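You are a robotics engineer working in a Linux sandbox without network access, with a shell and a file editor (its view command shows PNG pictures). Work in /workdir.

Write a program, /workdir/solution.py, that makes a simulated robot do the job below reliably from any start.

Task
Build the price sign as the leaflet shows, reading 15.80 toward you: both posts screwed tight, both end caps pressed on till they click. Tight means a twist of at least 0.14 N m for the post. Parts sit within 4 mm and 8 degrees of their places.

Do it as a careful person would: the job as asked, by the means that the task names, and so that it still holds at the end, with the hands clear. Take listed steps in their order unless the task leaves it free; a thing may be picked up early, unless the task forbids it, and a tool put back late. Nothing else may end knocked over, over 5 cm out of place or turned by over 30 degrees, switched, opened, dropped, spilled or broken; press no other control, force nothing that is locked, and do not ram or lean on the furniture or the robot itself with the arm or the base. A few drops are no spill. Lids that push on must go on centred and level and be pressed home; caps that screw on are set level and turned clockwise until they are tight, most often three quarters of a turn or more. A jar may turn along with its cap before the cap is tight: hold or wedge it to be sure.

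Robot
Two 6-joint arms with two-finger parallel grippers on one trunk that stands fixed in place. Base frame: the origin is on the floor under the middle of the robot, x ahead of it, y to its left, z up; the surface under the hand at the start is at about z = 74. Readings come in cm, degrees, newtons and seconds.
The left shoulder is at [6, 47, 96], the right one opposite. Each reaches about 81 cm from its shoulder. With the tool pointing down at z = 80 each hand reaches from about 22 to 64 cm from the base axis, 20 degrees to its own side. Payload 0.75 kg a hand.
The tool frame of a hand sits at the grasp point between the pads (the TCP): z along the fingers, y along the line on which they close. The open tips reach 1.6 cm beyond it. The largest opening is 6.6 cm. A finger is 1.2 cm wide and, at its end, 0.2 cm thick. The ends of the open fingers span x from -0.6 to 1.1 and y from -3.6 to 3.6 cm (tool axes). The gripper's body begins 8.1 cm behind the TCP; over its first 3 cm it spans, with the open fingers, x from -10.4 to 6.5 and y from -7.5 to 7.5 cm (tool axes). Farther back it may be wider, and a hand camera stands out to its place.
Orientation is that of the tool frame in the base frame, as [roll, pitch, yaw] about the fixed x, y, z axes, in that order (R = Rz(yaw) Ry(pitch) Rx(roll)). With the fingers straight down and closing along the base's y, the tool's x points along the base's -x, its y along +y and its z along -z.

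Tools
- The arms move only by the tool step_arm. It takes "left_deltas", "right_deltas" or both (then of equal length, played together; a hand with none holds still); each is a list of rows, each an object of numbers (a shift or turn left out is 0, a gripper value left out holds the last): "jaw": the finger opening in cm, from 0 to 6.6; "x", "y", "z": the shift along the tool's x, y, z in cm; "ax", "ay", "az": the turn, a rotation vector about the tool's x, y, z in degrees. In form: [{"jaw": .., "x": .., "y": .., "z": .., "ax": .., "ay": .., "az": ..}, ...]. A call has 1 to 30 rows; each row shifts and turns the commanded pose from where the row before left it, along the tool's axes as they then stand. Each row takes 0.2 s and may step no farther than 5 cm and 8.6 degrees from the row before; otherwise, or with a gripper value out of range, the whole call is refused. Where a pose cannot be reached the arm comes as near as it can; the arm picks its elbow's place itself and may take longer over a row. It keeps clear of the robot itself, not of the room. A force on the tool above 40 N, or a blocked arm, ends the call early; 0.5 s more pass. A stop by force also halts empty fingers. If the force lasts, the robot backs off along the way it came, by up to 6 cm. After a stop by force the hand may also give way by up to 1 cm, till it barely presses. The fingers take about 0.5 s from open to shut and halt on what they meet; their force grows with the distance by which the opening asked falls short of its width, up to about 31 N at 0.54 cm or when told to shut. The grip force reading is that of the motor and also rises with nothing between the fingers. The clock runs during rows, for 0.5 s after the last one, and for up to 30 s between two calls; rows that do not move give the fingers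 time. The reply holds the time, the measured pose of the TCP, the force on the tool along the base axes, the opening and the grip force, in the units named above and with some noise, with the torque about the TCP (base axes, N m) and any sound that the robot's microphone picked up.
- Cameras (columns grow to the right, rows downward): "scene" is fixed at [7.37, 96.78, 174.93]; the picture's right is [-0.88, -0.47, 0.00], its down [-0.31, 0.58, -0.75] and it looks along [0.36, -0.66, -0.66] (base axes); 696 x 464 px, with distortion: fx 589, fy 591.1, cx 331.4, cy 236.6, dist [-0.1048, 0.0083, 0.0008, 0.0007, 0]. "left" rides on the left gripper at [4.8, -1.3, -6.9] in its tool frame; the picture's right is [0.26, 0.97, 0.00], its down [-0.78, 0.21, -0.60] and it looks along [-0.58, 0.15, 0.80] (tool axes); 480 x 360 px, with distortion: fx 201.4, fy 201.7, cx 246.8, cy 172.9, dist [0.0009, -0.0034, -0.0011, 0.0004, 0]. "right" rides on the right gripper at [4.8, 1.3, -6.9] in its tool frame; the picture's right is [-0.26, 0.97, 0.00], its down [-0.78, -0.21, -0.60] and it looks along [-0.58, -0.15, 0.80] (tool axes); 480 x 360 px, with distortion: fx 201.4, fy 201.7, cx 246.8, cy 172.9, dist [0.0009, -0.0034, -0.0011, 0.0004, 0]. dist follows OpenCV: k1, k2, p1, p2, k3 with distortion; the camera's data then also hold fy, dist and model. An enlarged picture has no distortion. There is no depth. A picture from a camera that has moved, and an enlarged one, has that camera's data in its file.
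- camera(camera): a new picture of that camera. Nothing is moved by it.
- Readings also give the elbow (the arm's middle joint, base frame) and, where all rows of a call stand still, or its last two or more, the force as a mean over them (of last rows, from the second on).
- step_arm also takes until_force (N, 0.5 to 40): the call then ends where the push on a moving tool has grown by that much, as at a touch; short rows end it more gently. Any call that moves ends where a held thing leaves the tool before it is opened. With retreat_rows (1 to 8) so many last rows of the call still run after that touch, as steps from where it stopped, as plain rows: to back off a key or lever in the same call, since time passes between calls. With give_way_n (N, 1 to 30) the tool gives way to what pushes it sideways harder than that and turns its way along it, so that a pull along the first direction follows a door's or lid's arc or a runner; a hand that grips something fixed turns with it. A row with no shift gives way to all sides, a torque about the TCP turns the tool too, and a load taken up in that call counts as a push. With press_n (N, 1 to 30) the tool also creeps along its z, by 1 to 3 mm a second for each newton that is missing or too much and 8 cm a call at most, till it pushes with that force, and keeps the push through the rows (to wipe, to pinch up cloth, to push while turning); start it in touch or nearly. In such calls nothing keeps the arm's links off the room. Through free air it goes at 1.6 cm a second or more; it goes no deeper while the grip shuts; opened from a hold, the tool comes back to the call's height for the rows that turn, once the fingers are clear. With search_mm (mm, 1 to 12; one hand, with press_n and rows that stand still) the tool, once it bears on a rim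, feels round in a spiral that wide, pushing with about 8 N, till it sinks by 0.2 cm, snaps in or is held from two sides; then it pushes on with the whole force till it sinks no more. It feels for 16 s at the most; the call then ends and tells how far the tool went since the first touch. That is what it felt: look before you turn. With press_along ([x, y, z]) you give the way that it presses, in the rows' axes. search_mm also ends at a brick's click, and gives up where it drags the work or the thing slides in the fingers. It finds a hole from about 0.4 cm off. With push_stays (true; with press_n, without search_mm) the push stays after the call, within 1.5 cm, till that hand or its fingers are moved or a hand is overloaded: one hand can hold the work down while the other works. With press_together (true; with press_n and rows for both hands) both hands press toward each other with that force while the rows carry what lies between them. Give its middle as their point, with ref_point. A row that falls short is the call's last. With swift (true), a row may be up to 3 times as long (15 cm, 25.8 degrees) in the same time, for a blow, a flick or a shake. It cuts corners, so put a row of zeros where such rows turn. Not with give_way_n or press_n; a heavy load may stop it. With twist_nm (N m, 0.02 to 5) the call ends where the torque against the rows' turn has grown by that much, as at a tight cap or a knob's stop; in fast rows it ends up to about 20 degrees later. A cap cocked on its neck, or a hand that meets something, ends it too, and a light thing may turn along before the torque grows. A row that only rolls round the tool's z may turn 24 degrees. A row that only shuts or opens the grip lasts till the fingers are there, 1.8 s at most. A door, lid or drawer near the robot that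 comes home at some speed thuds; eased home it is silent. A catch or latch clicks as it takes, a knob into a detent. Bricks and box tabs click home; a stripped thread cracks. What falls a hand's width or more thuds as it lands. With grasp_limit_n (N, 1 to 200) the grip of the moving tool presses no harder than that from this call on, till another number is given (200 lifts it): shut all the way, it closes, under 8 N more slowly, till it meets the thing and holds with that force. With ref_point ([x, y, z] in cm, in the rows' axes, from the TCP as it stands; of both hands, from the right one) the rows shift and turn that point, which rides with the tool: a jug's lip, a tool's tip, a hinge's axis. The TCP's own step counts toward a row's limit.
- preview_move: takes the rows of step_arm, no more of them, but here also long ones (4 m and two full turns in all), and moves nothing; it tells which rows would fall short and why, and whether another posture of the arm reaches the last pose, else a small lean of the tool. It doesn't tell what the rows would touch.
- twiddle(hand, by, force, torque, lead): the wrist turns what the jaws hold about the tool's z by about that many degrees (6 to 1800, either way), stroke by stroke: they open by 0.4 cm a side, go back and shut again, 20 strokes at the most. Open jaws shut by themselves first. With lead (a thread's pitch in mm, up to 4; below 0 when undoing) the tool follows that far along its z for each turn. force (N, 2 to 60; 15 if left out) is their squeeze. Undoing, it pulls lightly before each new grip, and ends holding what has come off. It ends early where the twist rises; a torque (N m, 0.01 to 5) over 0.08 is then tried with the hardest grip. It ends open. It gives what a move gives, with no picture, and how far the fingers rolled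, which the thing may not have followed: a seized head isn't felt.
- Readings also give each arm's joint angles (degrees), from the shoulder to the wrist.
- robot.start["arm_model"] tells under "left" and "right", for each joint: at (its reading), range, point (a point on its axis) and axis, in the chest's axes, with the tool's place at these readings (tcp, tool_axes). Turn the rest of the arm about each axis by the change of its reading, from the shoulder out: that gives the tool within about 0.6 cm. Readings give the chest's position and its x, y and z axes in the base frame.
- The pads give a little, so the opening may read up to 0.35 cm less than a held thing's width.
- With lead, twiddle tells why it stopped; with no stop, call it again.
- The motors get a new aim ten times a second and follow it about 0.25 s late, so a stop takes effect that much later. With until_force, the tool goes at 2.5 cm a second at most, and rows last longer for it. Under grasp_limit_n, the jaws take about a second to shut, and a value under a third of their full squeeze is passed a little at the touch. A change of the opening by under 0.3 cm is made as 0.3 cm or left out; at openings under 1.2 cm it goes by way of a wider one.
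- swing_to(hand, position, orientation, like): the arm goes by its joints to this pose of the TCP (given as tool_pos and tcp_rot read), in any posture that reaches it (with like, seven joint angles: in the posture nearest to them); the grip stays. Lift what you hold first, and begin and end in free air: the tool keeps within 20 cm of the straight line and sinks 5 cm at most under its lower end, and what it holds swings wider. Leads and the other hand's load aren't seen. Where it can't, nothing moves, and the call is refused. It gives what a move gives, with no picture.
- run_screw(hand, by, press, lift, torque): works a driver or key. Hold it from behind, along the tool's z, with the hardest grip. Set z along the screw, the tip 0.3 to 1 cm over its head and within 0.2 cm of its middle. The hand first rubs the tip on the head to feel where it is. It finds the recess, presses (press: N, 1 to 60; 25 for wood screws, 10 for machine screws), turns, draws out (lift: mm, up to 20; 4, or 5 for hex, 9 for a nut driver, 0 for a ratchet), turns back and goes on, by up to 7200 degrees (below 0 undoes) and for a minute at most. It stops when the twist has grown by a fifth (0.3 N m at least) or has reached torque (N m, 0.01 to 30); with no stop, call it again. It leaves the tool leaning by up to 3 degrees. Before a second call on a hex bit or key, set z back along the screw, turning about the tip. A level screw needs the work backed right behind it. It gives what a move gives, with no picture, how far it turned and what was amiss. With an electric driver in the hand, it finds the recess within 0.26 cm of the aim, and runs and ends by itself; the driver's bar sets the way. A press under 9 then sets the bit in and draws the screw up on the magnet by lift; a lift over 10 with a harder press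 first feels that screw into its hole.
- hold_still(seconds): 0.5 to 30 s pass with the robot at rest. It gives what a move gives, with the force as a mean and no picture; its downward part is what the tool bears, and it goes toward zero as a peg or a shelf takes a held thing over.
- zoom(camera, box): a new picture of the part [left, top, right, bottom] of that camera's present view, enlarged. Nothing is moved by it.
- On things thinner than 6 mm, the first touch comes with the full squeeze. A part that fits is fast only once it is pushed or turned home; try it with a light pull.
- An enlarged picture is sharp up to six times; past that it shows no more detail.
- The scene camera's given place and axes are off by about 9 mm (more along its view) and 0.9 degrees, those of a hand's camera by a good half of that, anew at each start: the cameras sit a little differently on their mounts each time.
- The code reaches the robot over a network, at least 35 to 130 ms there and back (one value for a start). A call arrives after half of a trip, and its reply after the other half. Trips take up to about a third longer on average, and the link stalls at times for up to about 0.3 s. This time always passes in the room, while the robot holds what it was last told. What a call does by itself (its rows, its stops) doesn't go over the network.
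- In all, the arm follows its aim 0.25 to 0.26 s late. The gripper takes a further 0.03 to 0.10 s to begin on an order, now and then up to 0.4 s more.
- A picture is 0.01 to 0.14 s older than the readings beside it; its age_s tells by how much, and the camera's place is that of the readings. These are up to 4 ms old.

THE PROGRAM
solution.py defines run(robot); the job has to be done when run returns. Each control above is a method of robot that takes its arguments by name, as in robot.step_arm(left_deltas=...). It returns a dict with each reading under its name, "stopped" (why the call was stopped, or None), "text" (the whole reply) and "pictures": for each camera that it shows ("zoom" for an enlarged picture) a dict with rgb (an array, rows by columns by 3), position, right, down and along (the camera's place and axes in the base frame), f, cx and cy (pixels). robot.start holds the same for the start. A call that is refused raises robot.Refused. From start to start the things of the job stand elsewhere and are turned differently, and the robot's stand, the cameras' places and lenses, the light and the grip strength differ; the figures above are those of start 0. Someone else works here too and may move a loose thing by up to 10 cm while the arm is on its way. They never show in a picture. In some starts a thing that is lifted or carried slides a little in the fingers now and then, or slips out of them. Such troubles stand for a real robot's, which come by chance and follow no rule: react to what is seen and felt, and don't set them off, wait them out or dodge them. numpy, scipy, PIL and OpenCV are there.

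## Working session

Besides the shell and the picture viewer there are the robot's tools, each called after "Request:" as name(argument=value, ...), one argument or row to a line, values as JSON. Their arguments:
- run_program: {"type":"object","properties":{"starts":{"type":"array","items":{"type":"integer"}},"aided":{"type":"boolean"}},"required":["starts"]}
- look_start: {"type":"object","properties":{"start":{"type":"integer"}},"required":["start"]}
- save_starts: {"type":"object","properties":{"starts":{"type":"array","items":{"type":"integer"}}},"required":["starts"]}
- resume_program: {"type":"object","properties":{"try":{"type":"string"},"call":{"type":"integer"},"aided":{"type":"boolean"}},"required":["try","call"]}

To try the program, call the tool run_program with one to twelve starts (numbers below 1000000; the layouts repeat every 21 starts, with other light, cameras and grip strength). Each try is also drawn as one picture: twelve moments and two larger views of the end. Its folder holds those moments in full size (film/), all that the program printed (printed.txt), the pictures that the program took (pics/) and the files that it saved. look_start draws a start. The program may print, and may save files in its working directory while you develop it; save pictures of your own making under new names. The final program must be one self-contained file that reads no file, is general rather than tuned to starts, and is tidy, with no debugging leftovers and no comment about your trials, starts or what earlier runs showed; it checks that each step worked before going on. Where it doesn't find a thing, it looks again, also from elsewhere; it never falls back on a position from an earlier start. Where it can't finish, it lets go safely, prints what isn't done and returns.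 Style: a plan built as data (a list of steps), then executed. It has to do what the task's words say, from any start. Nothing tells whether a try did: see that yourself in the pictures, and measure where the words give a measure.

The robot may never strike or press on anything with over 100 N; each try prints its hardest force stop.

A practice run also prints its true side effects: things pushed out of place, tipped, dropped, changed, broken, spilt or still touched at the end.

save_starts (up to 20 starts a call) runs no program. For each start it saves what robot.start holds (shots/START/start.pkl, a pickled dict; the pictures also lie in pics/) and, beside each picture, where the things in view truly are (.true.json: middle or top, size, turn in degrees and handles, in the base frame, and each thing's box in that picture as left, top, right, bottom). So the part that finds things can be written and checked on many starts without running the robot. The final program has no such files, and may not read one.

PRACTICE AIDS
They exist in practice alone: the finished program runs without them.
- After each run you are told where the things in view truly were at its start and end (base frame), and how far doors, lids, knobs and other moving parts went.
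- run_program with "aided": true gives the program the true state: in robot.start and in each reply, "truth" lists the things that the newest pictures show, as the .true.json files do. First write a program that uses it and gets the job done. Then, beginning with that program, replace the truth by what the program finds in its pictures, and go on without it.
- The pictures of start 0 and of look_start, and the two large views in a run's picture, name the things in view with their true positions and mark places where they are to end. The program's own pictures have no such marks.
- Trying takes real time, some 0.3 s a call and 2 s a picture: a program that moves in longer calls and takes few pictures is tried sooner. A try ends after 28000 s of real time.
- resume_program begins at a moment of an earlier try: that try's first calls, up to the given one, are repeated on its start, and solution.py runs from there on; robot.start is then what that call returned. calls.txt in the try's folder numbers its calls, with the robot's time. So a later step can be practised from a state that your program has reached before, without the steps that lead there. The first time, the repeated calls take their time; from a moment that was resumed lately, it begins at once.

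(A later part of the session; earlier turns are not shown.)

```bash
cd /workdir; cat src/a_geometry.py src/b_shapes.py
```

```text
"""Builds the price sign: posts, frame, price tiles, top rail, end caps and offer card.

Every part has a model that is fitted to the edges in the cameras' pictures. One Kalman filter holds the
poses of the parts together with the errors of the arms and cameras, so each picture also calibrates the
robot. Lengths are in cm, angles in degrees unless a comment says otherwise.
"""
import itertools
from collections import namedtuple

import cv2
import numpy as np
from scipy.spatial.transform import Rotation

TABLE = 74.0
X, Y, Z = np.eye(3)


class Trouble(Exception):
    """A step did not come out as it should."""


# ---------------------------------------------------------------- geometry

def unit(v):
    v = np.asarray(v, float)
    return v / (np.linalg.norm(v, axis=-1, keepdims=True) + 1e-12)


def soft(x, lo, hi):
    return np.clip((x - lo) / (hi - lo), 0, 1)


def skew(v):
    return np.array([[0.0, -v[2], v[1]], [v[2], 0.0, -v[0]], [-v[1], v[0], 0.0]])


def pose(p=(0, 0, 0), R=np.eye(3)):
    p, R = np.asarray(p, float), np.asarray(R, float)
    T = np.zeros(np.broadcast_shapes(p.shape[:-1], R.shape[:-2]) + (4, 4))
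    T[..., :3, :3], T[..., :3, 3], T[..., 3, 3] = R, p, 1
    return T


def turn(axis, degrees):
    """The pose turned about an axis through the origin; degrees may be an array."""
    a, K = np.radians(degrees)[..., None, None], skew(unit(axis))
    return pose(R=np.eye(3) + np.sin(a) * K + (1 - np.cos(a)) * (K @ K))


def inv(T):
    R = np.swapaxes(T[..., :3, :3], -1, -2)
    return pose(-(R @ T[..., :3, 3:])[..., 0], R)


def apply(T, P):
    return np.asarray(P, float) @ T[:3, :3].T + T[:3, 3]


def twist(T):
    """A pose as a shift and a rotation vector in radians."""
    return np.r_[T[:3, 3], Rotation.from_matrix(T[:3, :3]).as_rotvec()]


def untwist(v):
    return pose(v[:3], Rotation.from_rotvec(v[3:]).as_matrix())


def adjoint(T):
    R = T[:3, :3]
    return np.block([[R, skew(T[:3, 3]) @ R], [np.zeros((3, 3)), R]])


def apart(A, B):
    """The distance and the angle between two poses."""
    v = twist(inv(A) @ B)
    return np.linalg.norm(v[:3]), np.degrees(np.linalg.norm(v[3:]))


def between(A, B, shares):
    v = twist(inv(A) @ B)
    return np.array([A @ untwist(v * s) for s in shares])


def angle(a, b):
    return np.degrees(np.arccos(np.clip((unit(a) * unit(b)).sum(-1), -1, 1)))


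def heading(T):
    return np.degrees(np.arctan2(T[..., 1, 0], T[..., 0, 0]))


def aligning(a, b):
    """The least turn that takes direction a to direction b."""
    axis = np.cross(a, b)
    return turn(axis if np.linalg.norm(axis) > 1e-9 else np.cross(a, (0.6, 0.48, 0.64)), angle(a, b))


def about(point, T):
    return pose(point) @ T @ pose(-np.asarray(point, float))


def slack(cm=0, degrees=0):
    """How far a pose may be off, along and about its own axes."""
    return np.r_[np.broadcast_to(cm, 3), np.radians(np.broadcast_to(degrees, 3))].astype(float)
from a_geometry import *
# ---------------------------------------------------------------- shapes

def slab(length, width, z0, z1, x=0.0, y=0.0, taper=0.0):
    """A block; its top is drawn in by taper, or its underside if that is negative."""
    return [(x - length / 2 + d, x + length / 2 - d, y - width / 2 + d, y + width / 2 - d, z)
            for z, d in ((z0, max(-taper, 0)), (z1, max(taper, 0)))]


def pocket(length, width, wall, z0, z1, x=0.0, y=0.0):
    return ([slab(length + 2 * wall, wall, z0, z1, x, y + s * (width + wall) / 2) for s in (-1, 1)]
            + [slab(wall, width, z0, z1, x + s * (length + wall) / 2, y) for s in (-1, 1)])


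class Shape:
    """A body of one colour, made of blocks, turned pieces and the rims of holes.

    A block lies between two level rectangles (x0, x1, y0, y1, z), a turned piece is (x, y, [(z, radius), ...])
    and a hole is (x, y, z, radius, +1 or -1 for the side it opens to). Bulk, if given, is a coarser list of
    blocks for collision checks.
    """

    def __init__(self, colour, blocks=(), lathes=(), holes=(), bulk=None, step=0.2):
        self.colour, self.lathes = colour, lathes
        self.rods = np.array([(x, y, z0, z1, (r0 + r1) / 2) for x, y, outline in lathes
                              for (z0, r0), (z1, r1) in zip(outline, outline[1:]) if z1 > z0]).reshape(-1, 5)
        corners = [self.corners(block) for block in blocks]
        self.planes = np.array([self.faces(c) for c in corners]).reshape(-1, 6, 4)
        rings = [[self.ring(x, y, z, r, 20) for z, r in outline] for x, y, outline in lathes]
        self.hulls = [c.reshape(8, 3) for c in corners] + [np.vstack(pair) for r in rings for pair in zip(r, r[1:])]
        points = np.vstack(self.hulls)
        self.low, self.high = points.min(0), points.max(0)
        self.middle, self.span = (self.low + self.high) / 2, np.linalg.norm(self.high - self.low)
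        self.box = np.array(list(itertools.product(*zip(self.low, self.high))))
        solid = [self.corners(block).reshape(8, 3) for block in bulk or blocks]
        self.solids = np.array([np.r_[(c.min(0) + c.max(0)) / 2, np.ptp(c, axis=0) / 2, 0] for c in solid]
                               + [(x, y, (z0 + z1) / 2, 0, 0, (z1 - z0) / 2, r) for x, y, z0, z1, r in self.rods])
        self.edges = self.trace(corners, holes, step)
        skin = np.vstack([self.edges[:, :3]] + [self.ring(x, y, z, r, 12) for x, y, z0, z1, r in self.rods
                                                for z in np.arange(z0 + 1, z1, 1.0)])
        self.skin, self.footing = (skin[np.unique(np.round(skin / size), axis=0, return_index=True)[1]] for size in (0.9, 2.2))

    @staticmethod
    def corners(block):
        return np.array([[[(r[i], r[2 + j], r[4]) for r in block] for j in (0, 1)] for i in (0, 1)], float)

    @staticmethod
    def ring(x, y, z, r, count):
        a = np.linspace(0, 2 * np.pi, count, endpoint=False)
        return np.c_[x + r * np.cos(a), y + r * np.sin(a), np.full(count, z)]

    @staticmethod
    def faces(c):
        planes = []
        for axis, side in itertools.product(range(3), (0, 1)):
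            f = c.take(side, axis)
            n = unit(np.cross(f[1, 1] - f[0, 0], f[1, 0] - f[0, 1]))
            n *= np.sign(n @ (f.mean((0, 1)) - c.mean((0, 1, 2))))
            planes.append(np.r_[n, n @ f[0, 0]])
        return planes

    def trace(self, corners, holes, step):
        """Points on the edges: place, tangent, the normals of the two faces, and whether the edge is a crease."""
        straight, curved = [], []
        for c, planes in zip(corners, self.planes):
            for k, si, sj in itertools.product(range(3), (0, 1), (0, 1)):
                i, j = [a for a in range(3) if a != k]
                a, b = np.moveaxis(c, k, 2)[si, sj]
                n = max(2, int(np.linalg.norm(b - a) / step))
                rest = np.r_[unit(b - a), planes[2 * i + si, :3], planes[2 * j + sj, :3]]
                straight += [np.r_[a + (b - a) * (m + 0.5) / n, rest] for m in range(n)]
        for x, y, outline in self.lathes:
            closed = [(outline[0][0], 0), *outline, (outline[-1][0], 0)]
            for (z0, r0), (z, r), (z1, r1) in zip(closed, closed[1:], closed[2:]):
                for u in self.ring(0, 0, 0, 1, max(16, int(r * 9 / step))):
                    curved.append(np.r_[(x, y, z) + r * u, np.cross(Z, u),
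                                        unit(u * (z - z0) - Z * (r - r0)), unit(u * (z1 - z) - Z * (r1 - r))])
        E = np.array(straight + curved)
        around = [self.inside(E[:, :3] + 0.02 * (a * E[:, 6:9] + b * E[:, 9:])) for a, b in ((1, -1), (-1, 1), (1, 1))]
        filled = np.sum(around, axis=0)
        real = (filled == 2) | np.where(np.arange(len(E)) < len(straight), filled == 0, ~around[2])
        rims = [np.r_[(x, y, z) + r * u, np.cross(Z, u), s * Z, s * Z, 2]
                for x, y, z, r, s in holes for u in self.ring(0, 0, 0, 1, 24)]
        return np.vstack([np.c_[E, filled == 2][real]] + rims)

    def inside(self, P):
        hit = (np.einsum('pi,bfi->pbf', P, self.planes[..., :3]) < self.planes[..., 3]).all(2).any(1)
        for x, y, z0, z1, r in self.rods:
            hit |= (np.hypot(P[:, 0] - x, P[:, 1] - y) < r) & (P[:, 2] > z0) & (P[:, 2] < z1)
        return hit

    def distance(self, P):
        """Signed distance of points from the body's bulk."""
        d = np.abs(P[:, None] - self.solids[:, :3]) - self.solids[:, 3:6]
        flat = (np.linalg.norm(np.maximum(d[..., :2], 0), axis=2) + np.minimum(d[..., :2].max(2), 0) - self.solids[:, 6])
        d = np.stack([flat, d[..., 2]])
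        return (np.linalg.norm(np.maximum(d, 0), axis=0) + np.minimum(d.max(0), 0)).min(1)

    def first_hit(self, c, D, shrink=0.0):
        """For rays c + t D: the least t at which they meet the body."""
        D = np.where(np.abs(D) < 1e-9, 1e-9, D)
        a, b = (self.low - c) / D, (self.high - c) / D
        near = np.minimum(a, b).max(1) < np.maximum(a, b).min(1)
        out, D = np.full(len(D), np.inf), D[near]
        if not len(D):
            return out
        normals = self.planes[..., :3].reshape(-1, 3)
        rate = (D @ normals.T + 1e-12).reshape(len(D), -1, 6)
        t = (self.planes[..., 3] - shrink - self.planes[..., :3] @ c) / rate
        spans = [(np.where(rate < 0, t, -np.inf).max(2), np.where(rate > 0, t, np.inf).min(2))]
        for x, y, z0, z1, r in self.rods:
            o = c[:2] - (x, y)
            A, B = (D[:, :2] ** 2).sum(1), D[:, :2] @ o
            s = np.sqrt(np.maximum(B * B - A * (o @ o - (r - 2 * shrink) ** 2), 0))
            a, b = (z0 + shrink - c[2]) / D[:, 2], (z1 - shrink - c[2]) / D[:, 2]
            spans.append((np.maximum((-B - s) / A, np.minimum(a, b))[:, None],
                          np.minimum((-B + s) / A, np.maximum(a, b))[:, None]))
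        enter, leave = (np.hstack(ends) for ends in zip(*spans))
        out[near] = np.where((enter < leave) & (enter > 0), enter, np.inf).min(1)
        return out

    def seen_from(self, c):
        """The edge points that face a camera at c: place, tangent, outward direction, whether on the outline."""
        E = self.edges
        to = unit(c - E[:, :3])
        f1, f2 = (to * E[:, 6:9]).sum(1), (to * E[:, 9:12]).sum(1)
        outline = (np.minimum(f1, f2) < 0) & (E[:, 12] == 0)
        out = [np.c_[E[:, :6], E[:, 6:9] + E[:, 9:12], outline][(np.maximum(f1, f2) > 0.05) | (E[:, 12] == 1)]]
        for x, y, profile in self.lathes:
            far, bearing = np.hypot(c[0] - x, c[1] - y) + 1e-6, np.arctan2(c[1] - y, c[0] - x)
            for (z0, r0), (z1, r1) in zip(profile, profile[1:]):
                k = (r0 + (r1 - r0) / (z1 - z0) * (c[2] - z0)) / far if z1 - z0 > 0.15 else 1
                for a in (bearing + np.arccos(k), bearing - np.arccos(k)) if abs(k) < 1 else ():
                    u = np.array([np.cos(a), np.sin(a), 0])
                    p0, p1 = (x, y, z0) + r0 * u, (x, y, z1) + r1 * u
                    n = max(2, int((z1 - z0) / 0.12))
                    places = p0 + (np.arange(n)[:, None] + 0.5) / n * (p1 - p0)
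                    out.append(np.c_[places, np.tile(np.r_[unit(p1 - p0), u, 1], (n, 1))])
        return np.vstack(out)


# A part's own axes: x along the reading direction, z up, the origin in the middle of its underside.
STUD_X, PIN_X = 9.0, 13.7
BASE_TOP, POST_TOP, BEAM_TOP, POCKET_TOP, UPRIGHT_TOP, RAIL_TOP = 1.4, 8.0, 2.2, 3.6, 8.5, 1.4
RACK_SLOTS = [(x, y) for y in (-3.5, 3.5) for x in (-8.1, -2.7, 2.7, 8.1)]
SLOT_X = [-6.45 + 4.3 * i for i in range(5)]
RACK_TOP, STAND_TOP = 0.5, 0.4
STUDS = np.array([(s * STUD_X, 0, BASE_TOP) for s in (-1, 1)])

BASE = Shape('black', [slab(27, 10, 0, 0.25, taper=-0.25), slab(27, 10, 0.25, 1.15), slab(27, 10, 1.15, BASE_TOP, taper=0.25)])
STUD = Shape('metal', lathes=[(0, 0, [(0, 0.4), (0.95, 0.4), (1.1, 0.28)])], step=0.1)
SPIGOT = Shape('metal', lathes=[(0, 0, [(POST_TOP, 0.6), (9.3, 0.6), (9.6, 0.4)])])
POST = Shape('metal', lathes=[(0, 0, [(0, 1.25), (POST_TOP, 1.25), *SPIGOT.lathes[0][2]])], holes=[(0, 0, 0, 0.45, -1)])
CAP = Shape('black', lathes=[(0, 0, [(0, 1.1), (1.8, 1.1), (2.2, 0.65)])], step=0.12)
TILE = Shape('yellow', [slab(3.6, 1.0, 0, 6.2)])
CARD = Shape('white', [slab(18, 0.5, 0, 7.5)])
FLASH = Shape('yellow', [slab(6, 0.04, 0, 7.5, -6, -0.26)])
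STAND = Shape('grey', [slab(15, 3.6, 0, STAND_TOP)] + [slab(11, 0.6, STAND_TOP, 2.0, y=s * 0.65) for s in (-1, 1)])
RACK = Shape('grey', [slab(23.2, 10.8, 0, RACK_TOP)]
             + [b for x, y in RACK_SLOTS for b in pocket(3.8, 1.2, 0.25, RACK_TOP, 1.7, x, y)],
             bulk=[slab(23.2, 10.8, 0, RACK_TOP)] + [slab(20.6, 1.7, 0, 1.7, y=y) for y in (-3.5, 3.5)], step=0.3)
FRAME = Shape('red', [slab(29, 2.8, 0, BEAM_TOP), slab(4.0, 1.0, BEAM_TOP, 8.35, -10.8)]
              + [slab(1.3, 2.4, BEAM_TOP, UPRIGHT_TOP, s * PIN_X) for s in (-1, 1)]
              + [slab(21.5, 0.22, BEAM_TOP, POCKET_TOP, SLOT_X[2], s * 0.74) for s in (-1, 1)]
              + [slab(0.55, 1.26, BEAM_TOP, POCKET_TOP, x + 2.15) for x in SLOT_X[:4]]
              + [slab(0.2, 1.26, BEAM_TOP, POCKET_TOP, SLOT_X[2] + s * 10.65) for s in (-1, 1)],
              lathes=[(s * PIN_X, 0, [(UPRIGHT_TOP, 0.4), (10.7, 0.4), (11.1, 0.22)]) for s in (-1, 1)])
RAIL = Shape('red', [slab(29.4, 2.8, 0, RAIL_TOP)] + pocket(18.25, 0.7, 0.25, RAIL_TOP, 2.8),
             holes=[(s * PIN_X, 0, RAIL_TOP, 0.47, 1) for s in (-1, 1)])
LEAFLET = Shape('printed', [((-21, 21, 0, 0.4, 0), (-21, 21, 15.1, 15.5, 26.3))], step=0.5,
                bulk=[slab(42, 19 - y, 0, (y + 1.5) * 1.74, y=(19 + y) / 2) for y in np.arange(0, 15, 1.5)])
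```

```bash
cd /workdir; cat src/c_kinematics.py src/d_belief.py src/e_vision.py
```

```text
from b_shapes import *
# ---------------------------------------------------------------- the arms' kinematics and bulk

UPPER_ARM, FOREARM, HAND = np.array([5.955, 0, 30.0]), 30.0, 19.98
LEAST, MOST = np.array([-120, -80, 20, -150, 12, -170]), np.array([120, 68, 155, 150, 122, 170])
DOWN = turn(Y, 180)
TIP = np.array([0.3, 0, 1.6])
OPEN = 6.6
# Sections of a finger: x from and to, inner and outer face beyond half the opening, z.
FINGER = np.array([(-2.2, 2.0, 0.7, 2.8, -7.3), (-2.85, 2.9, 0.6, 2.75, -5.2), (-2.36, 1.92, 0.47, 2.5, -3.7),
                   (-1.8, 1.68, 0.37, 2.1, -2.6), (-0.93, 1.25, 0.2, 1.13, -0.6), (-0.18, 0.8, 0.0, 0.15, 1.6)])
PALM = Shape('black', [slab(5.2, 15.2, -9.9, -7.3, 0.3), slab(5.3, 4.8, -20, -9.9, -0.6), slab(7.8, 4.8, -13.8, -9.7, -7.8)])
LIMB = Shape('black', lathes=[(0, 0, [(-3, 4.2), (32, 4.2)])], step=2)
PEDESTAL = Shape('black', lathes=[(0, 0, [(-22, 9), (3, 9)])], step=2)
TRUNK = Shape('black', [slab(30, 40, TABLE, 150, -5)], step=5)


def finger_shape(side, sections):
    rows = [(x0, x1, *sorted((side * a, side * b)), z) for x0, x1, a, b, z in sections]
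    return Shape('black', list(zip(rows, rows[1:])), step=0.08)


def hand_spheres(jaw):
    """Spheres (x, y, z, radius) that cover the gripper, with a margin that grows away from the tips."""
    spheres = [(x, y, -8.6, 2.0) for x in (-1, 1.6) for y in np.linspace(-6.3, 6.3, 7)]
    spheres += [(5.2, 0, -8.2, 2.6), (-1.3, 0, -11.5, 3.8), (-5.5, 0, -12, 2.8), (-9.3, -0.9, -11.7, 2.8),
                (-9.3, 0.9, -11.7, 2.8), (0, 0, -15, 3.8)]
    for z in (1.6, 1.0, 0.3, -0.5, -1.4, -2.3, -3.2, -4.2, -5.2, -6.4):
        x0, x1, inner, outer = (np.interp(z, FINGER[:, 4], FINGER[:, k]) for k in range(4))
        spheres += [(x, side * (jaw / 2 + u), z, 0.12 + 0.05 * (1.6 - z)) for side in (-1, 1)
                    for u in (inner, outer) for x in np.linspace(x0, x1, 2 if z > 0 else 3)]
    return np.array(spheres)


class Chain:
    """The joints of one arm. Angles and poses may be arrays of them."""

    def __init__(self, side):
        self.sign = 1 if side == 'left' else -1
        self.shoulder = np.array([6.0, 47.0 * self.sign, 96.0])
        self.sense = np.array([-self.sign, 1, 1, -self.sign, 1, -self.sign])

    def frames(self, q):
        """The poses of the upper arm, the forearm, the wrist and the tool."""
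        a = np.moveaxis(q * self.sense, -1, 0)
        upper = pose(self.shoulder) @ turn(Z, a[0]) @ turn(Y, a[1])
        fore = upper @ pose(UPPER_ARM) @ turn(Y, a[2])
        wrist = fore @ pose(FOREARM * Z) @ turn(Z, a[3]) @ turn(Y, a[4])
        return upper, fore, wrist, wrist @ pose(HAND * Z) @ turn(Z, a[5])

    def tool(self, q):
        return self.frames(q)[3]

    def screws(self, q):
        """The tool's twist in the base frame for each degree of each joint."""
        upper, fore, wrist, _ = self.frames(q)
        axes = np.array([Z, upper[:3, 1], upper[:3, 1], fore[:3, 2], wrist[:3, 1], wrist[:3, 2]]) * self.sense[:, None]
        points = np.array([upper[:3, 3]] * 2 + [fore[:3, 3]] + [wrist[:3, 3]] * 3)
        return np.radians(np.c_[np.cross(points, axes), axes].T)

    def loads(self, q):
        """Roughly the torques, in N m, with which gravity turns the joints."""
        upper, fore, hand = (np.sin(np.radians(a)) for a in (q[..., 1] + 11, q[..., 1] + q[..., 2], self.pitch(q)))
        out = np.zeros(np.shape(q))
        out[..., 2] = 4.3 * fore + 0.9 * hand
        out[..., 1] = 7.3 * upper + out[..., 2]
        out[..., 4] = 0.9 * hand
        return out

    @staticmethod
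    def pitch(q):
        return q[..., 1] + q[..., 2] + q[..., 4] * np.cos(np.radians(q[..., 3]))

    def solve(self, T):
        """The joint angles for a pose of the tool; not a number where it is too far."""
        w = T[..., :3, 3] - HAND * T[..., :3, 2] - self.shoulder
        upper, lean = np.linalg.norm(UPPER_ARM), np.arctan2(UPPER_ARM[0], UPPER_ARM[2])
        c = ((w ** 2).sum(-1) - upper ** 2 - FOREARM ** 2) / (2 * upper * FOREARM)
        bend = np.arccos(np.where(np.abs(c) <= 1, c, np.nan))
        rise = np.arctan2(np.hypot(w[..., 0], w[..., 1]), w[..., 2])
        a = np.degrees([np.arctan2(w[..., 1], w[..., 0]),
                        rise - np.arctan2(FOREARM * np.sin(bend), upper + FOREARM * np.cos(bend)) - lean, bend + lean])
        M = turn(Y, -a[1] - a[2]) @ turn(Z, -a[0]) @ T
        b = np.degrees([np.arctan2(M[..., 1, 2], M[..., 0, 2]), np.arccos(np.clip(M[..., 2, 2], -1, 1)),
                        np.arctan2(M[..., 2, 1], -M[..., 2, 0])])
        return np.stack([*a, *b], -1) * self.sense


def joint_room(q):
    """How far the nearest joint is from the end of its working range; negative beyond it."""
    return np.nan_to_num(np.minimum(q - LEAST, MOST - q).min(-1), nan=-99.0)
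from c_kinematics import *
# ---------------------------------------------------------------- what is believed of the world

class Node:
    """A pose, in the base frame or on another node, with or without a shape."""

    def __init__(self, name, T=np.eye(4), shape=None, parent=None):
        self.name, self.T, self.shape, self.parent, self.slot = name, T, shape, parent, None

    @property
    def world(self):
        return self.T if self.parent is None else self.parent.world @ self.T

    @property
    def at(self):
        return self.world[:3, 3]

    @property
    def middle(self):
        return apply(self.world, self.shape.middle)

    def rides_on(self, other):
        return self is other or self.parent is not None and self.parent.rides_on(other)

    def own_rates(self):
        return adjoint(self.world)

    def shift(self, step):
        self.T = self.T @ untwist(step)


class Linkage(Node):
    """The end of an arm: its joint readings, corrected for each joint's offset and its sag under load."""

    def __init__(self, chain, parent):
        super().__init__('linkage', parent=parent)
        self.chain, self.errors, self.q = chain, np.zeros(12), np.zeros(6)

    def error_at(self, q):
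        return self.errors[:6] + self.errors[6:] * self.chain.loads(q)

    def read(self, q):
        self.q = q
        self.T = pose(-self.chain.shoulder) @ self.chain.tool(q + self.error_at(q))

    def own_rates(self):
        screws = adjoint(self.parent.world @ pose(-self.chain.shoulder)) @ self.chain.screws(self.q)
        return np.c_[screws, screws * self.chain.loads(self.q)]

    def shift(self, step):
        self.errors = self.errors + step
        self.read(self.q)


class Belief:
    """The joint covariance of the nodes' errors."""

    def __init__(self):
        self.cov, self.nodes = np.zeros((0, 0)), []

    def add(self, node, spread):
        node.slot = slice(len(self.cov), len(self.cov) + len(spread))
        self.cov = np.pad(self.cov, (0, len(spread)))
        self.nodes.append(node)
        self.loosen(node, spread)
        return node

    def loosen(self, node, spread, axes=None):
        """Lets a node be off by more, along the given axes (a pose in the base frame) or its own."""
        A = np.diag(spread) if axes is None else adjoint(inv(node.world) @ axes) * spread
        self.cov[node.slot, node.slot] += A @ A.T

    def fade(self, node, share):
        self.cov[node.slot] *= share
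        self.cov[:, node.slot] *= share

    def pin(self, node, T, parent, spread, axes=None):
        """Sets a node's pose anew and forgets what was known of it."""
        node.T, node.parent = T, parent
        self.fade(node, 0.0)
        self.loosen(node, spread, axes)

    def rates(self, node):
        """How a node's pose changes with the errors, as twists in the base frame."""
        D = np.zeros((6, len(self.cov)))
        while node is not None:
            if node.slot:
                D[:, node.slot] = node.own_rates()
            node = node.parent
        return D

    def relative(self, node, other):
        return adjoint(inv(node.world)) @ (self.rates(node) - self.rates(other))

    def doubt(self, node, other):
        """The standard deviations of a node's pose against another's."""
        D = self.relative(node, other)
        return np.sqrt(np.abs(np.diag(D @ self.cov @ D.T)))

    def attach(self, node, parent):
        """Lets a node ride on another from now on."""
        F = np.eye(len(self.cov))
        F[node.slot] = self.relative(node, parent)
        self.cov = F @ self.cov @ F.T
        node.T, node.parent = node.world if parent is None else inv(parent.world) @ node.world, parent

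    def constrain(self, node, other, T, axes, spread):
        """Takes in that a node has the pose T, to within spread along the given axes, against another node."""
        used = np.isfinite(spread)
        A = adjoint(inv(axes) @ node.world)
        H, miss = (A @ self.relative(node, other))[used], (A @ twist(inv(node.world) @ T))[used]
        gain = self.cov @ H.T @ np.linalg.inv(H @ self.cov @ H.T + np.diag(spread[used] ** 2))
        self.correct(gain @ miss)
        self.cov = self.cov - gain @ H @ self.cov

    def correct(self, step):
        for node in self.nodes:
            if np.abs(step[node.slot]).max() > 1e-7:
                node.shift(step[node.slot])

    def save(self):
        return self.cov.copy(), [(node, dict(vars(node))) for node in self.nodes]

    def restore(self, saved):
        self.cov = saved[0].copy()
        for node, values in saved[1]:
            vars(node).update(values)
from d_belief import *
# ---------------------------------------------------------------- fitting models to pictures

LIGHT = ('white', 'printed')


def likeness(colour, c):
    """How much colours, given against the table's, look like a part's: from 0 to 1."""
    r, g, b = c[..., 0], c[..., 1], c[..., 2]
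    top = np.maximum(np.maximum(r, g), b) + 0.02
    if colour == 'red':
        return soft((r - np.maximum(g, b)) / top, 0.22, 0.45)
    if colour == 'yellow':
        return soft((np.minimum(r, g) - b) / top, 0.2, 0.4) * soft(g / top, 0.45, 0.6)
    vivid = 1 - np.minimum(np.minimum(r, g), b) / top
    plain = np.maximum(1 - soft(vivid, 0.3, 0.5), 1 - soft(top, 0.15, 0.25))
    if colour == 'black':
        return plain * (1 - soft(top, 0.42, 0.62))
    if colour == 'grey':
        return plain * (1 - soft(top, 0.65, 0.85))
    return plain


def table_colour(rgb):
    c = rgb[::4, ::4].reshape(-1, 3).astype(np.float32)
    c = c[c.min(1) > 0.6 * c.max(1)]
    if len(c) < 50:
        return np.full(3, 170.0, np.float32)
    light = c.sum(1)
    return np.median(c[light >= 0.8 * np.percentile(light, 90)], axis=0)


class View:
    """A picture without distortion, its colours against the table's, and the node of its camera."""

    def __init__(self, colours, f, centre, camera, blind=None):
        self.raw, self.f, self.centre, self.camera = colours, f, np.asarray(centre), camera
        self.colours = cv2.GaussianBlur(colours, (0, 0), 0.7)
        self.h, self.w = colours.shape[:2]
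        self.blind = np.zeros((self.h, self.w), np.uint8) if blind is None else blind

    def scaled(self, k):
        if k >= 1:
            return self
        small, blind = (cv2.resize(m, None, fx=k, fy=k, interpolation=cv2.INTER_AREA) for m in (self.raw, self.blind))
        return View(small, self.f * k, (self.centre + 0.5) * k - 0.5, self.camera, blind)

    def project(self, P):
        C = apply(inv(self.camera.world), P)
        return self.f * C[..., :2] / np.maximum(C[..., 2:], 0.3) + self.centre, C[..., 2]

    def rays(self, uv):
        d = (np.asarray(uv, float) - self.centre) / self.f
        return np.concatenate([d, np.ones(d.shape[:-1] + (1,))], -1) @ self.camera.world[:3, :3].T

    def on_level(self, uv, z):
        d, c = self.rays(uv), self.camera.at
        return c + d * (z - c[2]) / np.minimum(d[..., 2:], -1e-3)

    def sample(self, uv):
        uv = uv.astype(np.float32)
        return cv2.remap(self.colours, uv[..., 0], uv[..., 1], cv2.INTER_LINEAR, borderMode=cv2.BORDER_REPLICATE)

    def open_at(self, uv, margin=3):
        ok = (uv > margin).all(-1) & (uv[..., 0] < self.w - 1 - margin) & (uv[..., 1] < self.h - 1 - margin)
        ij = np.where(ok[..., None], uv, 0).round().astype(int)
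        return ok & (self.blind[ij[..., 1], ij[..., 0]] == 0)

    def shows(self, body):
        uv, z = self.project(apply(body.world, body.shape.box))
        return z.max() > 1 and (uv.max(0) > 0).all() and (uv.min(0) < (self.w, self.h)).all()

    def paint(self, mask, shape, T, grow=0.0, origin=(0, 0)):
        """Fills a body's silhouette, grown by so many cm, into a mask."""
        for hull in shape.hulls:
            uv, z = self.project(apply(T, hull))
            if z.max() > 0.3:
                outline = cv2.convexHull(((uv - origin).clip(-2e4, 2e4) * 8).astype(np.int32))
                cv2.fillConvexPoly(mask, outline, 255, cv2.LINE_8, 3)
                if grow:
                    cv2.polylines(mask, [outline], True, 255, int(2 * grow * self.f / max(z.mean(), 6)) + 2, cv2.LINE_8, 3)
        return mask

    def colour_map(self, colour):
        if colour == 'printed':
            grey = self.colours.min(2)
            paper = cv2.morphologyEx(grey, cv2.MORPH_CLOSE, np.ones((int(self.f / 45) | 1,) * 2))
            ink = soft(1 - grey / (paper + 0.01), 0.07, 0.14) * soft(paper, 0.5, 0.7)
            return cv2.morphologyEx(ink, cv2.MORPH_CLOSE, cv2.getStructuringElement(cv2.MORPH_ELLIPSE, (int(self.f / 13) | 1,) * 2))
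        m = likeness(colour, self.colours)
        return m * (1 - soft(self.colours.mean(2), 0.6, 0.95)) if colour == 'metal' else m


class Edges:
    """The points of a body's edges that a view should show, about gap pixels apart."""

    def __init__(self, view, body, others, gap=4.0, most=300):
        self.view, self.body = view, body
        W, eye = body.world, view.camera.at
        S = body.shape.seen_from(apply(inv(W), eye))
        P = apply(W, S[:, :3])
        uv, z = view.project(P)
        tangent, outward = (view.project(P + 0.02 * S[:, k:k + 3] @ W[:3, :3].T)[0] - uv for k in (3, 6))
        n = unit(tangent[:, ::-1] * (1, -1))
        n *= np.sign((outward * n).sum(1) + 1e-9)[:, None]
        keep = np.flatnonzero(view.open_at(uv) & (z > 1.5) & (np.linalg.norm(tangent, axis=1) * z / view.f > 0.004))
        cells = np.c_[np.floor(uv[keep] / gap), np.round(n[keep] * 1.2), S[keep, 9]] @ (1, 1e3, 1e6, 1e7, 1e8)
        keep = keep[np.unique(cells, return_index=True)[1]]
        keep = keep[::len(keep) // (3 * most) + 1]
        free, outer = np.ones(len(keep), bool), S[keep, 9] > 0
        beside = view.rays(uv[keep] + 2.5 * n[keep]) * z[keep, None]
        for other in {body, *others} if len(keep) else ():
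            back = inv(other.world)
            rays = np.vstack([P[keep] - eye, beside]) @ back[:3, :3].T
            direct, past = other.shape.first_hit(apply(back, eye), rays, 0.015).reshape(2, -1)
            free &= (direct > 1) & ((other is body) | (past > 1 - 0.3 / z[keep]))
            if other.shape.colour == body.shape.colour:
                outer &= np.isinf(past)
        stride = free.sum() // most + 1
        keep, self.outer = keep[free][::stride], outer[free][::stride]
        self.local, self.uv, self.n, self.depth = S[keep, :3], uv[keep], n[keep], z[keep]

    def peaks(self, reach):
        """The best few edges in the picture along each normal: their offsets in pixels, and their weights."""
        view, colour, outer = self.view, self.body.shape.colour, self.outer[:, None]
        uv = self.uv[:, None] + np.arange(-reach - 3, reach + 4)[:, None] * self.n[:, None]
        lines = [view.sample(uv + k * (self.n[:, None, ::-1] * (-1, 1))) for k in (-1.5, 0, 1.5)]
        c = sum(lines) / 3
        step = np.linalg.norm(c[:, 4:-2] - c[:, 2:-4], axis=2)
        across = np.linalg.norm((lines[2] - lines[0])[:, 3:-3], axis=2) * 2 / 3
        strength = step / np.sqrt(3) / (0.25 + c[:, 3:-3].mean(2))
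        like = likeness(colour if colour in ('red', 'yellow') else 'plain', c)
        within, without = like[:, :-6], like[:, 6:]
        if colour in ('metal', *LIGHT):
            fits = within * np.where(outer, 1.0, 0.5 * without)
        elif colour in ('black', 'grey'):
            darker = soft(c[:, 6:].max(2) / (c[:, :-6].max(2) + 0.01), 0.95, 1.3)
            fits = within * np.where(outer, darker, 0.4 * without * (1 - soft(c[:, 6:].max(2), 0.65, 0.85)))
        else:
            fits = within * np.where(outer, 1 - 0.85 * without, 0.5 * without)
        good = (fits * soft(step / (across + 1e-3), 1.0, 2.5) * view.open_at(uv[:, 3:-3], 1)
                * soft(strength, 0.02, 0.1 if colour in ('metal', *LIGHT) else 0.16))
        a, b, c = strength[:, :-2], strength[:, 1:-1], strength[:, 2:]
        weight = np.where((b > a) & (b >= c), good[:, 1:-1], 0)
        where = (np.arange(1 - reach, reach) + 0.5 * (a - c) / np.minimum(a - 2 * b + c, -1e-6)).clip(-reach, reach)
        best = np.argsort(-weight * (1 - 0.3 * np.abs(where) / reach), axis=1)[:, :4]
        return np.take_along_axis(where, best, 1), np.take_along_axis(weight, best, 1)

    def rates(self, n):
        """How far the points have moved along directions n, and how that changes with a twist of the body."""
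        view = self.view
        P = apply(self.body.world, self.local)
        uv, z = view.project(P)
        g = np.c_[n * view.f, -(n * (uv - view.centre)).sum(1)] / z[:, None] @ view.camera.world[:3, :3].T
        return ((uv - self.uv) * n).sum(1), np.c_[g, np.cross(P, g)]

    def agreement(self):
        """The share of the outline that lies on an edge in the picture; None where too little of it shows."""
        if self.outer.sum() < 8:
            return None
        where, weight = self.peaks(4)
        close = np.abs(where) < 1.2 + 0.03 * self.view.f / self.depth[:, None]
        share = np.minimum(2 * (weight * close).max(1), 1)[self.outer].mean()
        return float(share ** 0.6 if self.body.shape.colour == 'metal' else share)  # metal mirrors what is beside it


def rough_alignment(belief, view, bodies, others):
    """Searches the likeliest errors for the best overlay; returns them and the pixels they may still be off by."""
    sets = [e for e in (Edges(view, body, others, 5.0, 100) for body in bodies) if e.outer.sum() > 3]
    if not sets:
        return np.zeros(len(belief.cov)), 4.0
    eye = belief.rates(view.camera)
    J = np.concatenate([np.stack([e.rates(np.tile(d, (len(e.n), 1)))[1][e.outer] for d in np.eye(2)], 1)
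                        @ (belief.rates(e.body) - eye) for e in sets])
    values, vectors = np.linalg.eigh(belief.cov)
    root = vectors * np.sqrt(values.clip(0))
    _, sizes, modes = np.linalg.svd(J.reshape(-1, len(root)) @ root, full_matrices=False)
    sizes, modes = sizes[:6] / np.sqrt(len(J)), root @ modes[:6].T
    if sizes[0] < 2.5:
        return np.zeros(len(root)), max(3.5 * sizes[0], 4.0)
    step = 2.5
    while np.prod(2 * np.round(3 * sizes / step) + 1) > 5000:
        step *= 1.15
    ticks = [np.arange(-n, n + 1) * step / (size + 1e-9) for size, n in zip(sizes, np.round(3 * sizes / step))]
    grid = np.array(list(itertools.product(*ticks)))
    k, moves, start = min(1.0, 2.0 / step), J @ modes, 0
    small, score = view.scaled(k), np.zeros(len(grid))
    seen = cv2.erode((small.blind == 0).astype(np.uint8), np.ones((3, 3)))
    for colour, group in itertools.groupby(sets, lambda e: e.body.shape.colour):
        uv, n = np.concatenate([np.stack([e.uv, e.n])[:, e.outer] for e in group], 1)
        at = ((uv + 0.5 + np.einsum('pdm,gm->gpd', moves[start:start + len(uv)], grid)) * k - 0.5).astype(np.float32)
        m = cv2.GaussianBlur(6 * small.raw.min(2) if colour in LIGHT else small.colour_map(colour), (0, 0), 1.0)
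        gx, gy = (cv2.remap(cv2.Sobel(m, cv2.CV_32F, 1 - a, a) * seen / 2, at, None, cv2.INTER_LINEAR) for a in (0, 1))
        rise, along = n[:, 0] * gx + n[:, 1] * gy, np.abs(n[:, 0] * gy - n[:, 1] * gx)
        score += np.clip(np.abs(rise) - 3 * along if colour in LIGHT else -rise - along, 0, 0.8).sum(1)
        start += len(uv)
    return modes @ grid[np.argmax((score + 0.01) * np.exp(-0.015 * (grid ** 2).sum(1)))], 2.2 * step


def fit(belief, view, bodies, others, search=True):
    """Corrects the belief so that the bodies lie on the picture's edges; returns how well each of them does."""
    x, reach = rough_alignment(belief, view, bodies, others) if search else (np.zeros(len(belief.cov)), 4.0)
    belief.correct(x)
    reaches = [reach]
    while reaches[-1] > 4.5 or len(reaches) < 2:
        reaches.append(max(reaches[-1] / 2, 4))
    for reach in reaches:
        small = view.scaled(9 / reach)
        reach = int(min(reach, 9) + 0.5)
        sets = [e for e in (Edges(small, body, others) for body in bodies) if len(e.uv) > 3]
        found = [e.peaks(reach) for e in sets]
        eye = belief.rates(view.camera)
        links = [belief.rates(e.body) - eye for e in sets]
        for width in np.geomspace(reach / 2, max(reach / 5, 0.8), 4):
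            A, b = np.zeros_like(belief.cov), np.zeros(len(x))
            for e, (where, weight), D in zip(sets, found, links):
                now, J = e.rates(e.n)
                gap = where - now[:, None]
                w = weight * np.exp(-0.5 * (gap / width) ** 2)
                total = w.sum(1)
                miss = (w * gap).sum(1) / (total + 1e-9)
                noise = 0.2 + 0.4 * width ** 2 + (0.025 * small.f / e.depth) ** 2
                w = total / (total + 0.3) * np.where(e.outer, 1.0, 0.5) / noise / (1 + len(now) / 30)
                A += D.T @ (J.T @ (J * w[:, None])) @ D
                b += D.T @ (J.T @ (w * miss))
            cov = np.linalg.solve(np.eye(len(x)) + belief.cov @ A, belief.cov)
            step = cov @ (b + A @ x) - x
            belief.correct(step)
            x = x + step
    belief.cov = (cov + cov.T) / 2
    marks = {body: Edges(view, body, others).agreement() for body in bodies}
    return {body: mark for body, mark in marks.items() if mark is not None}
```

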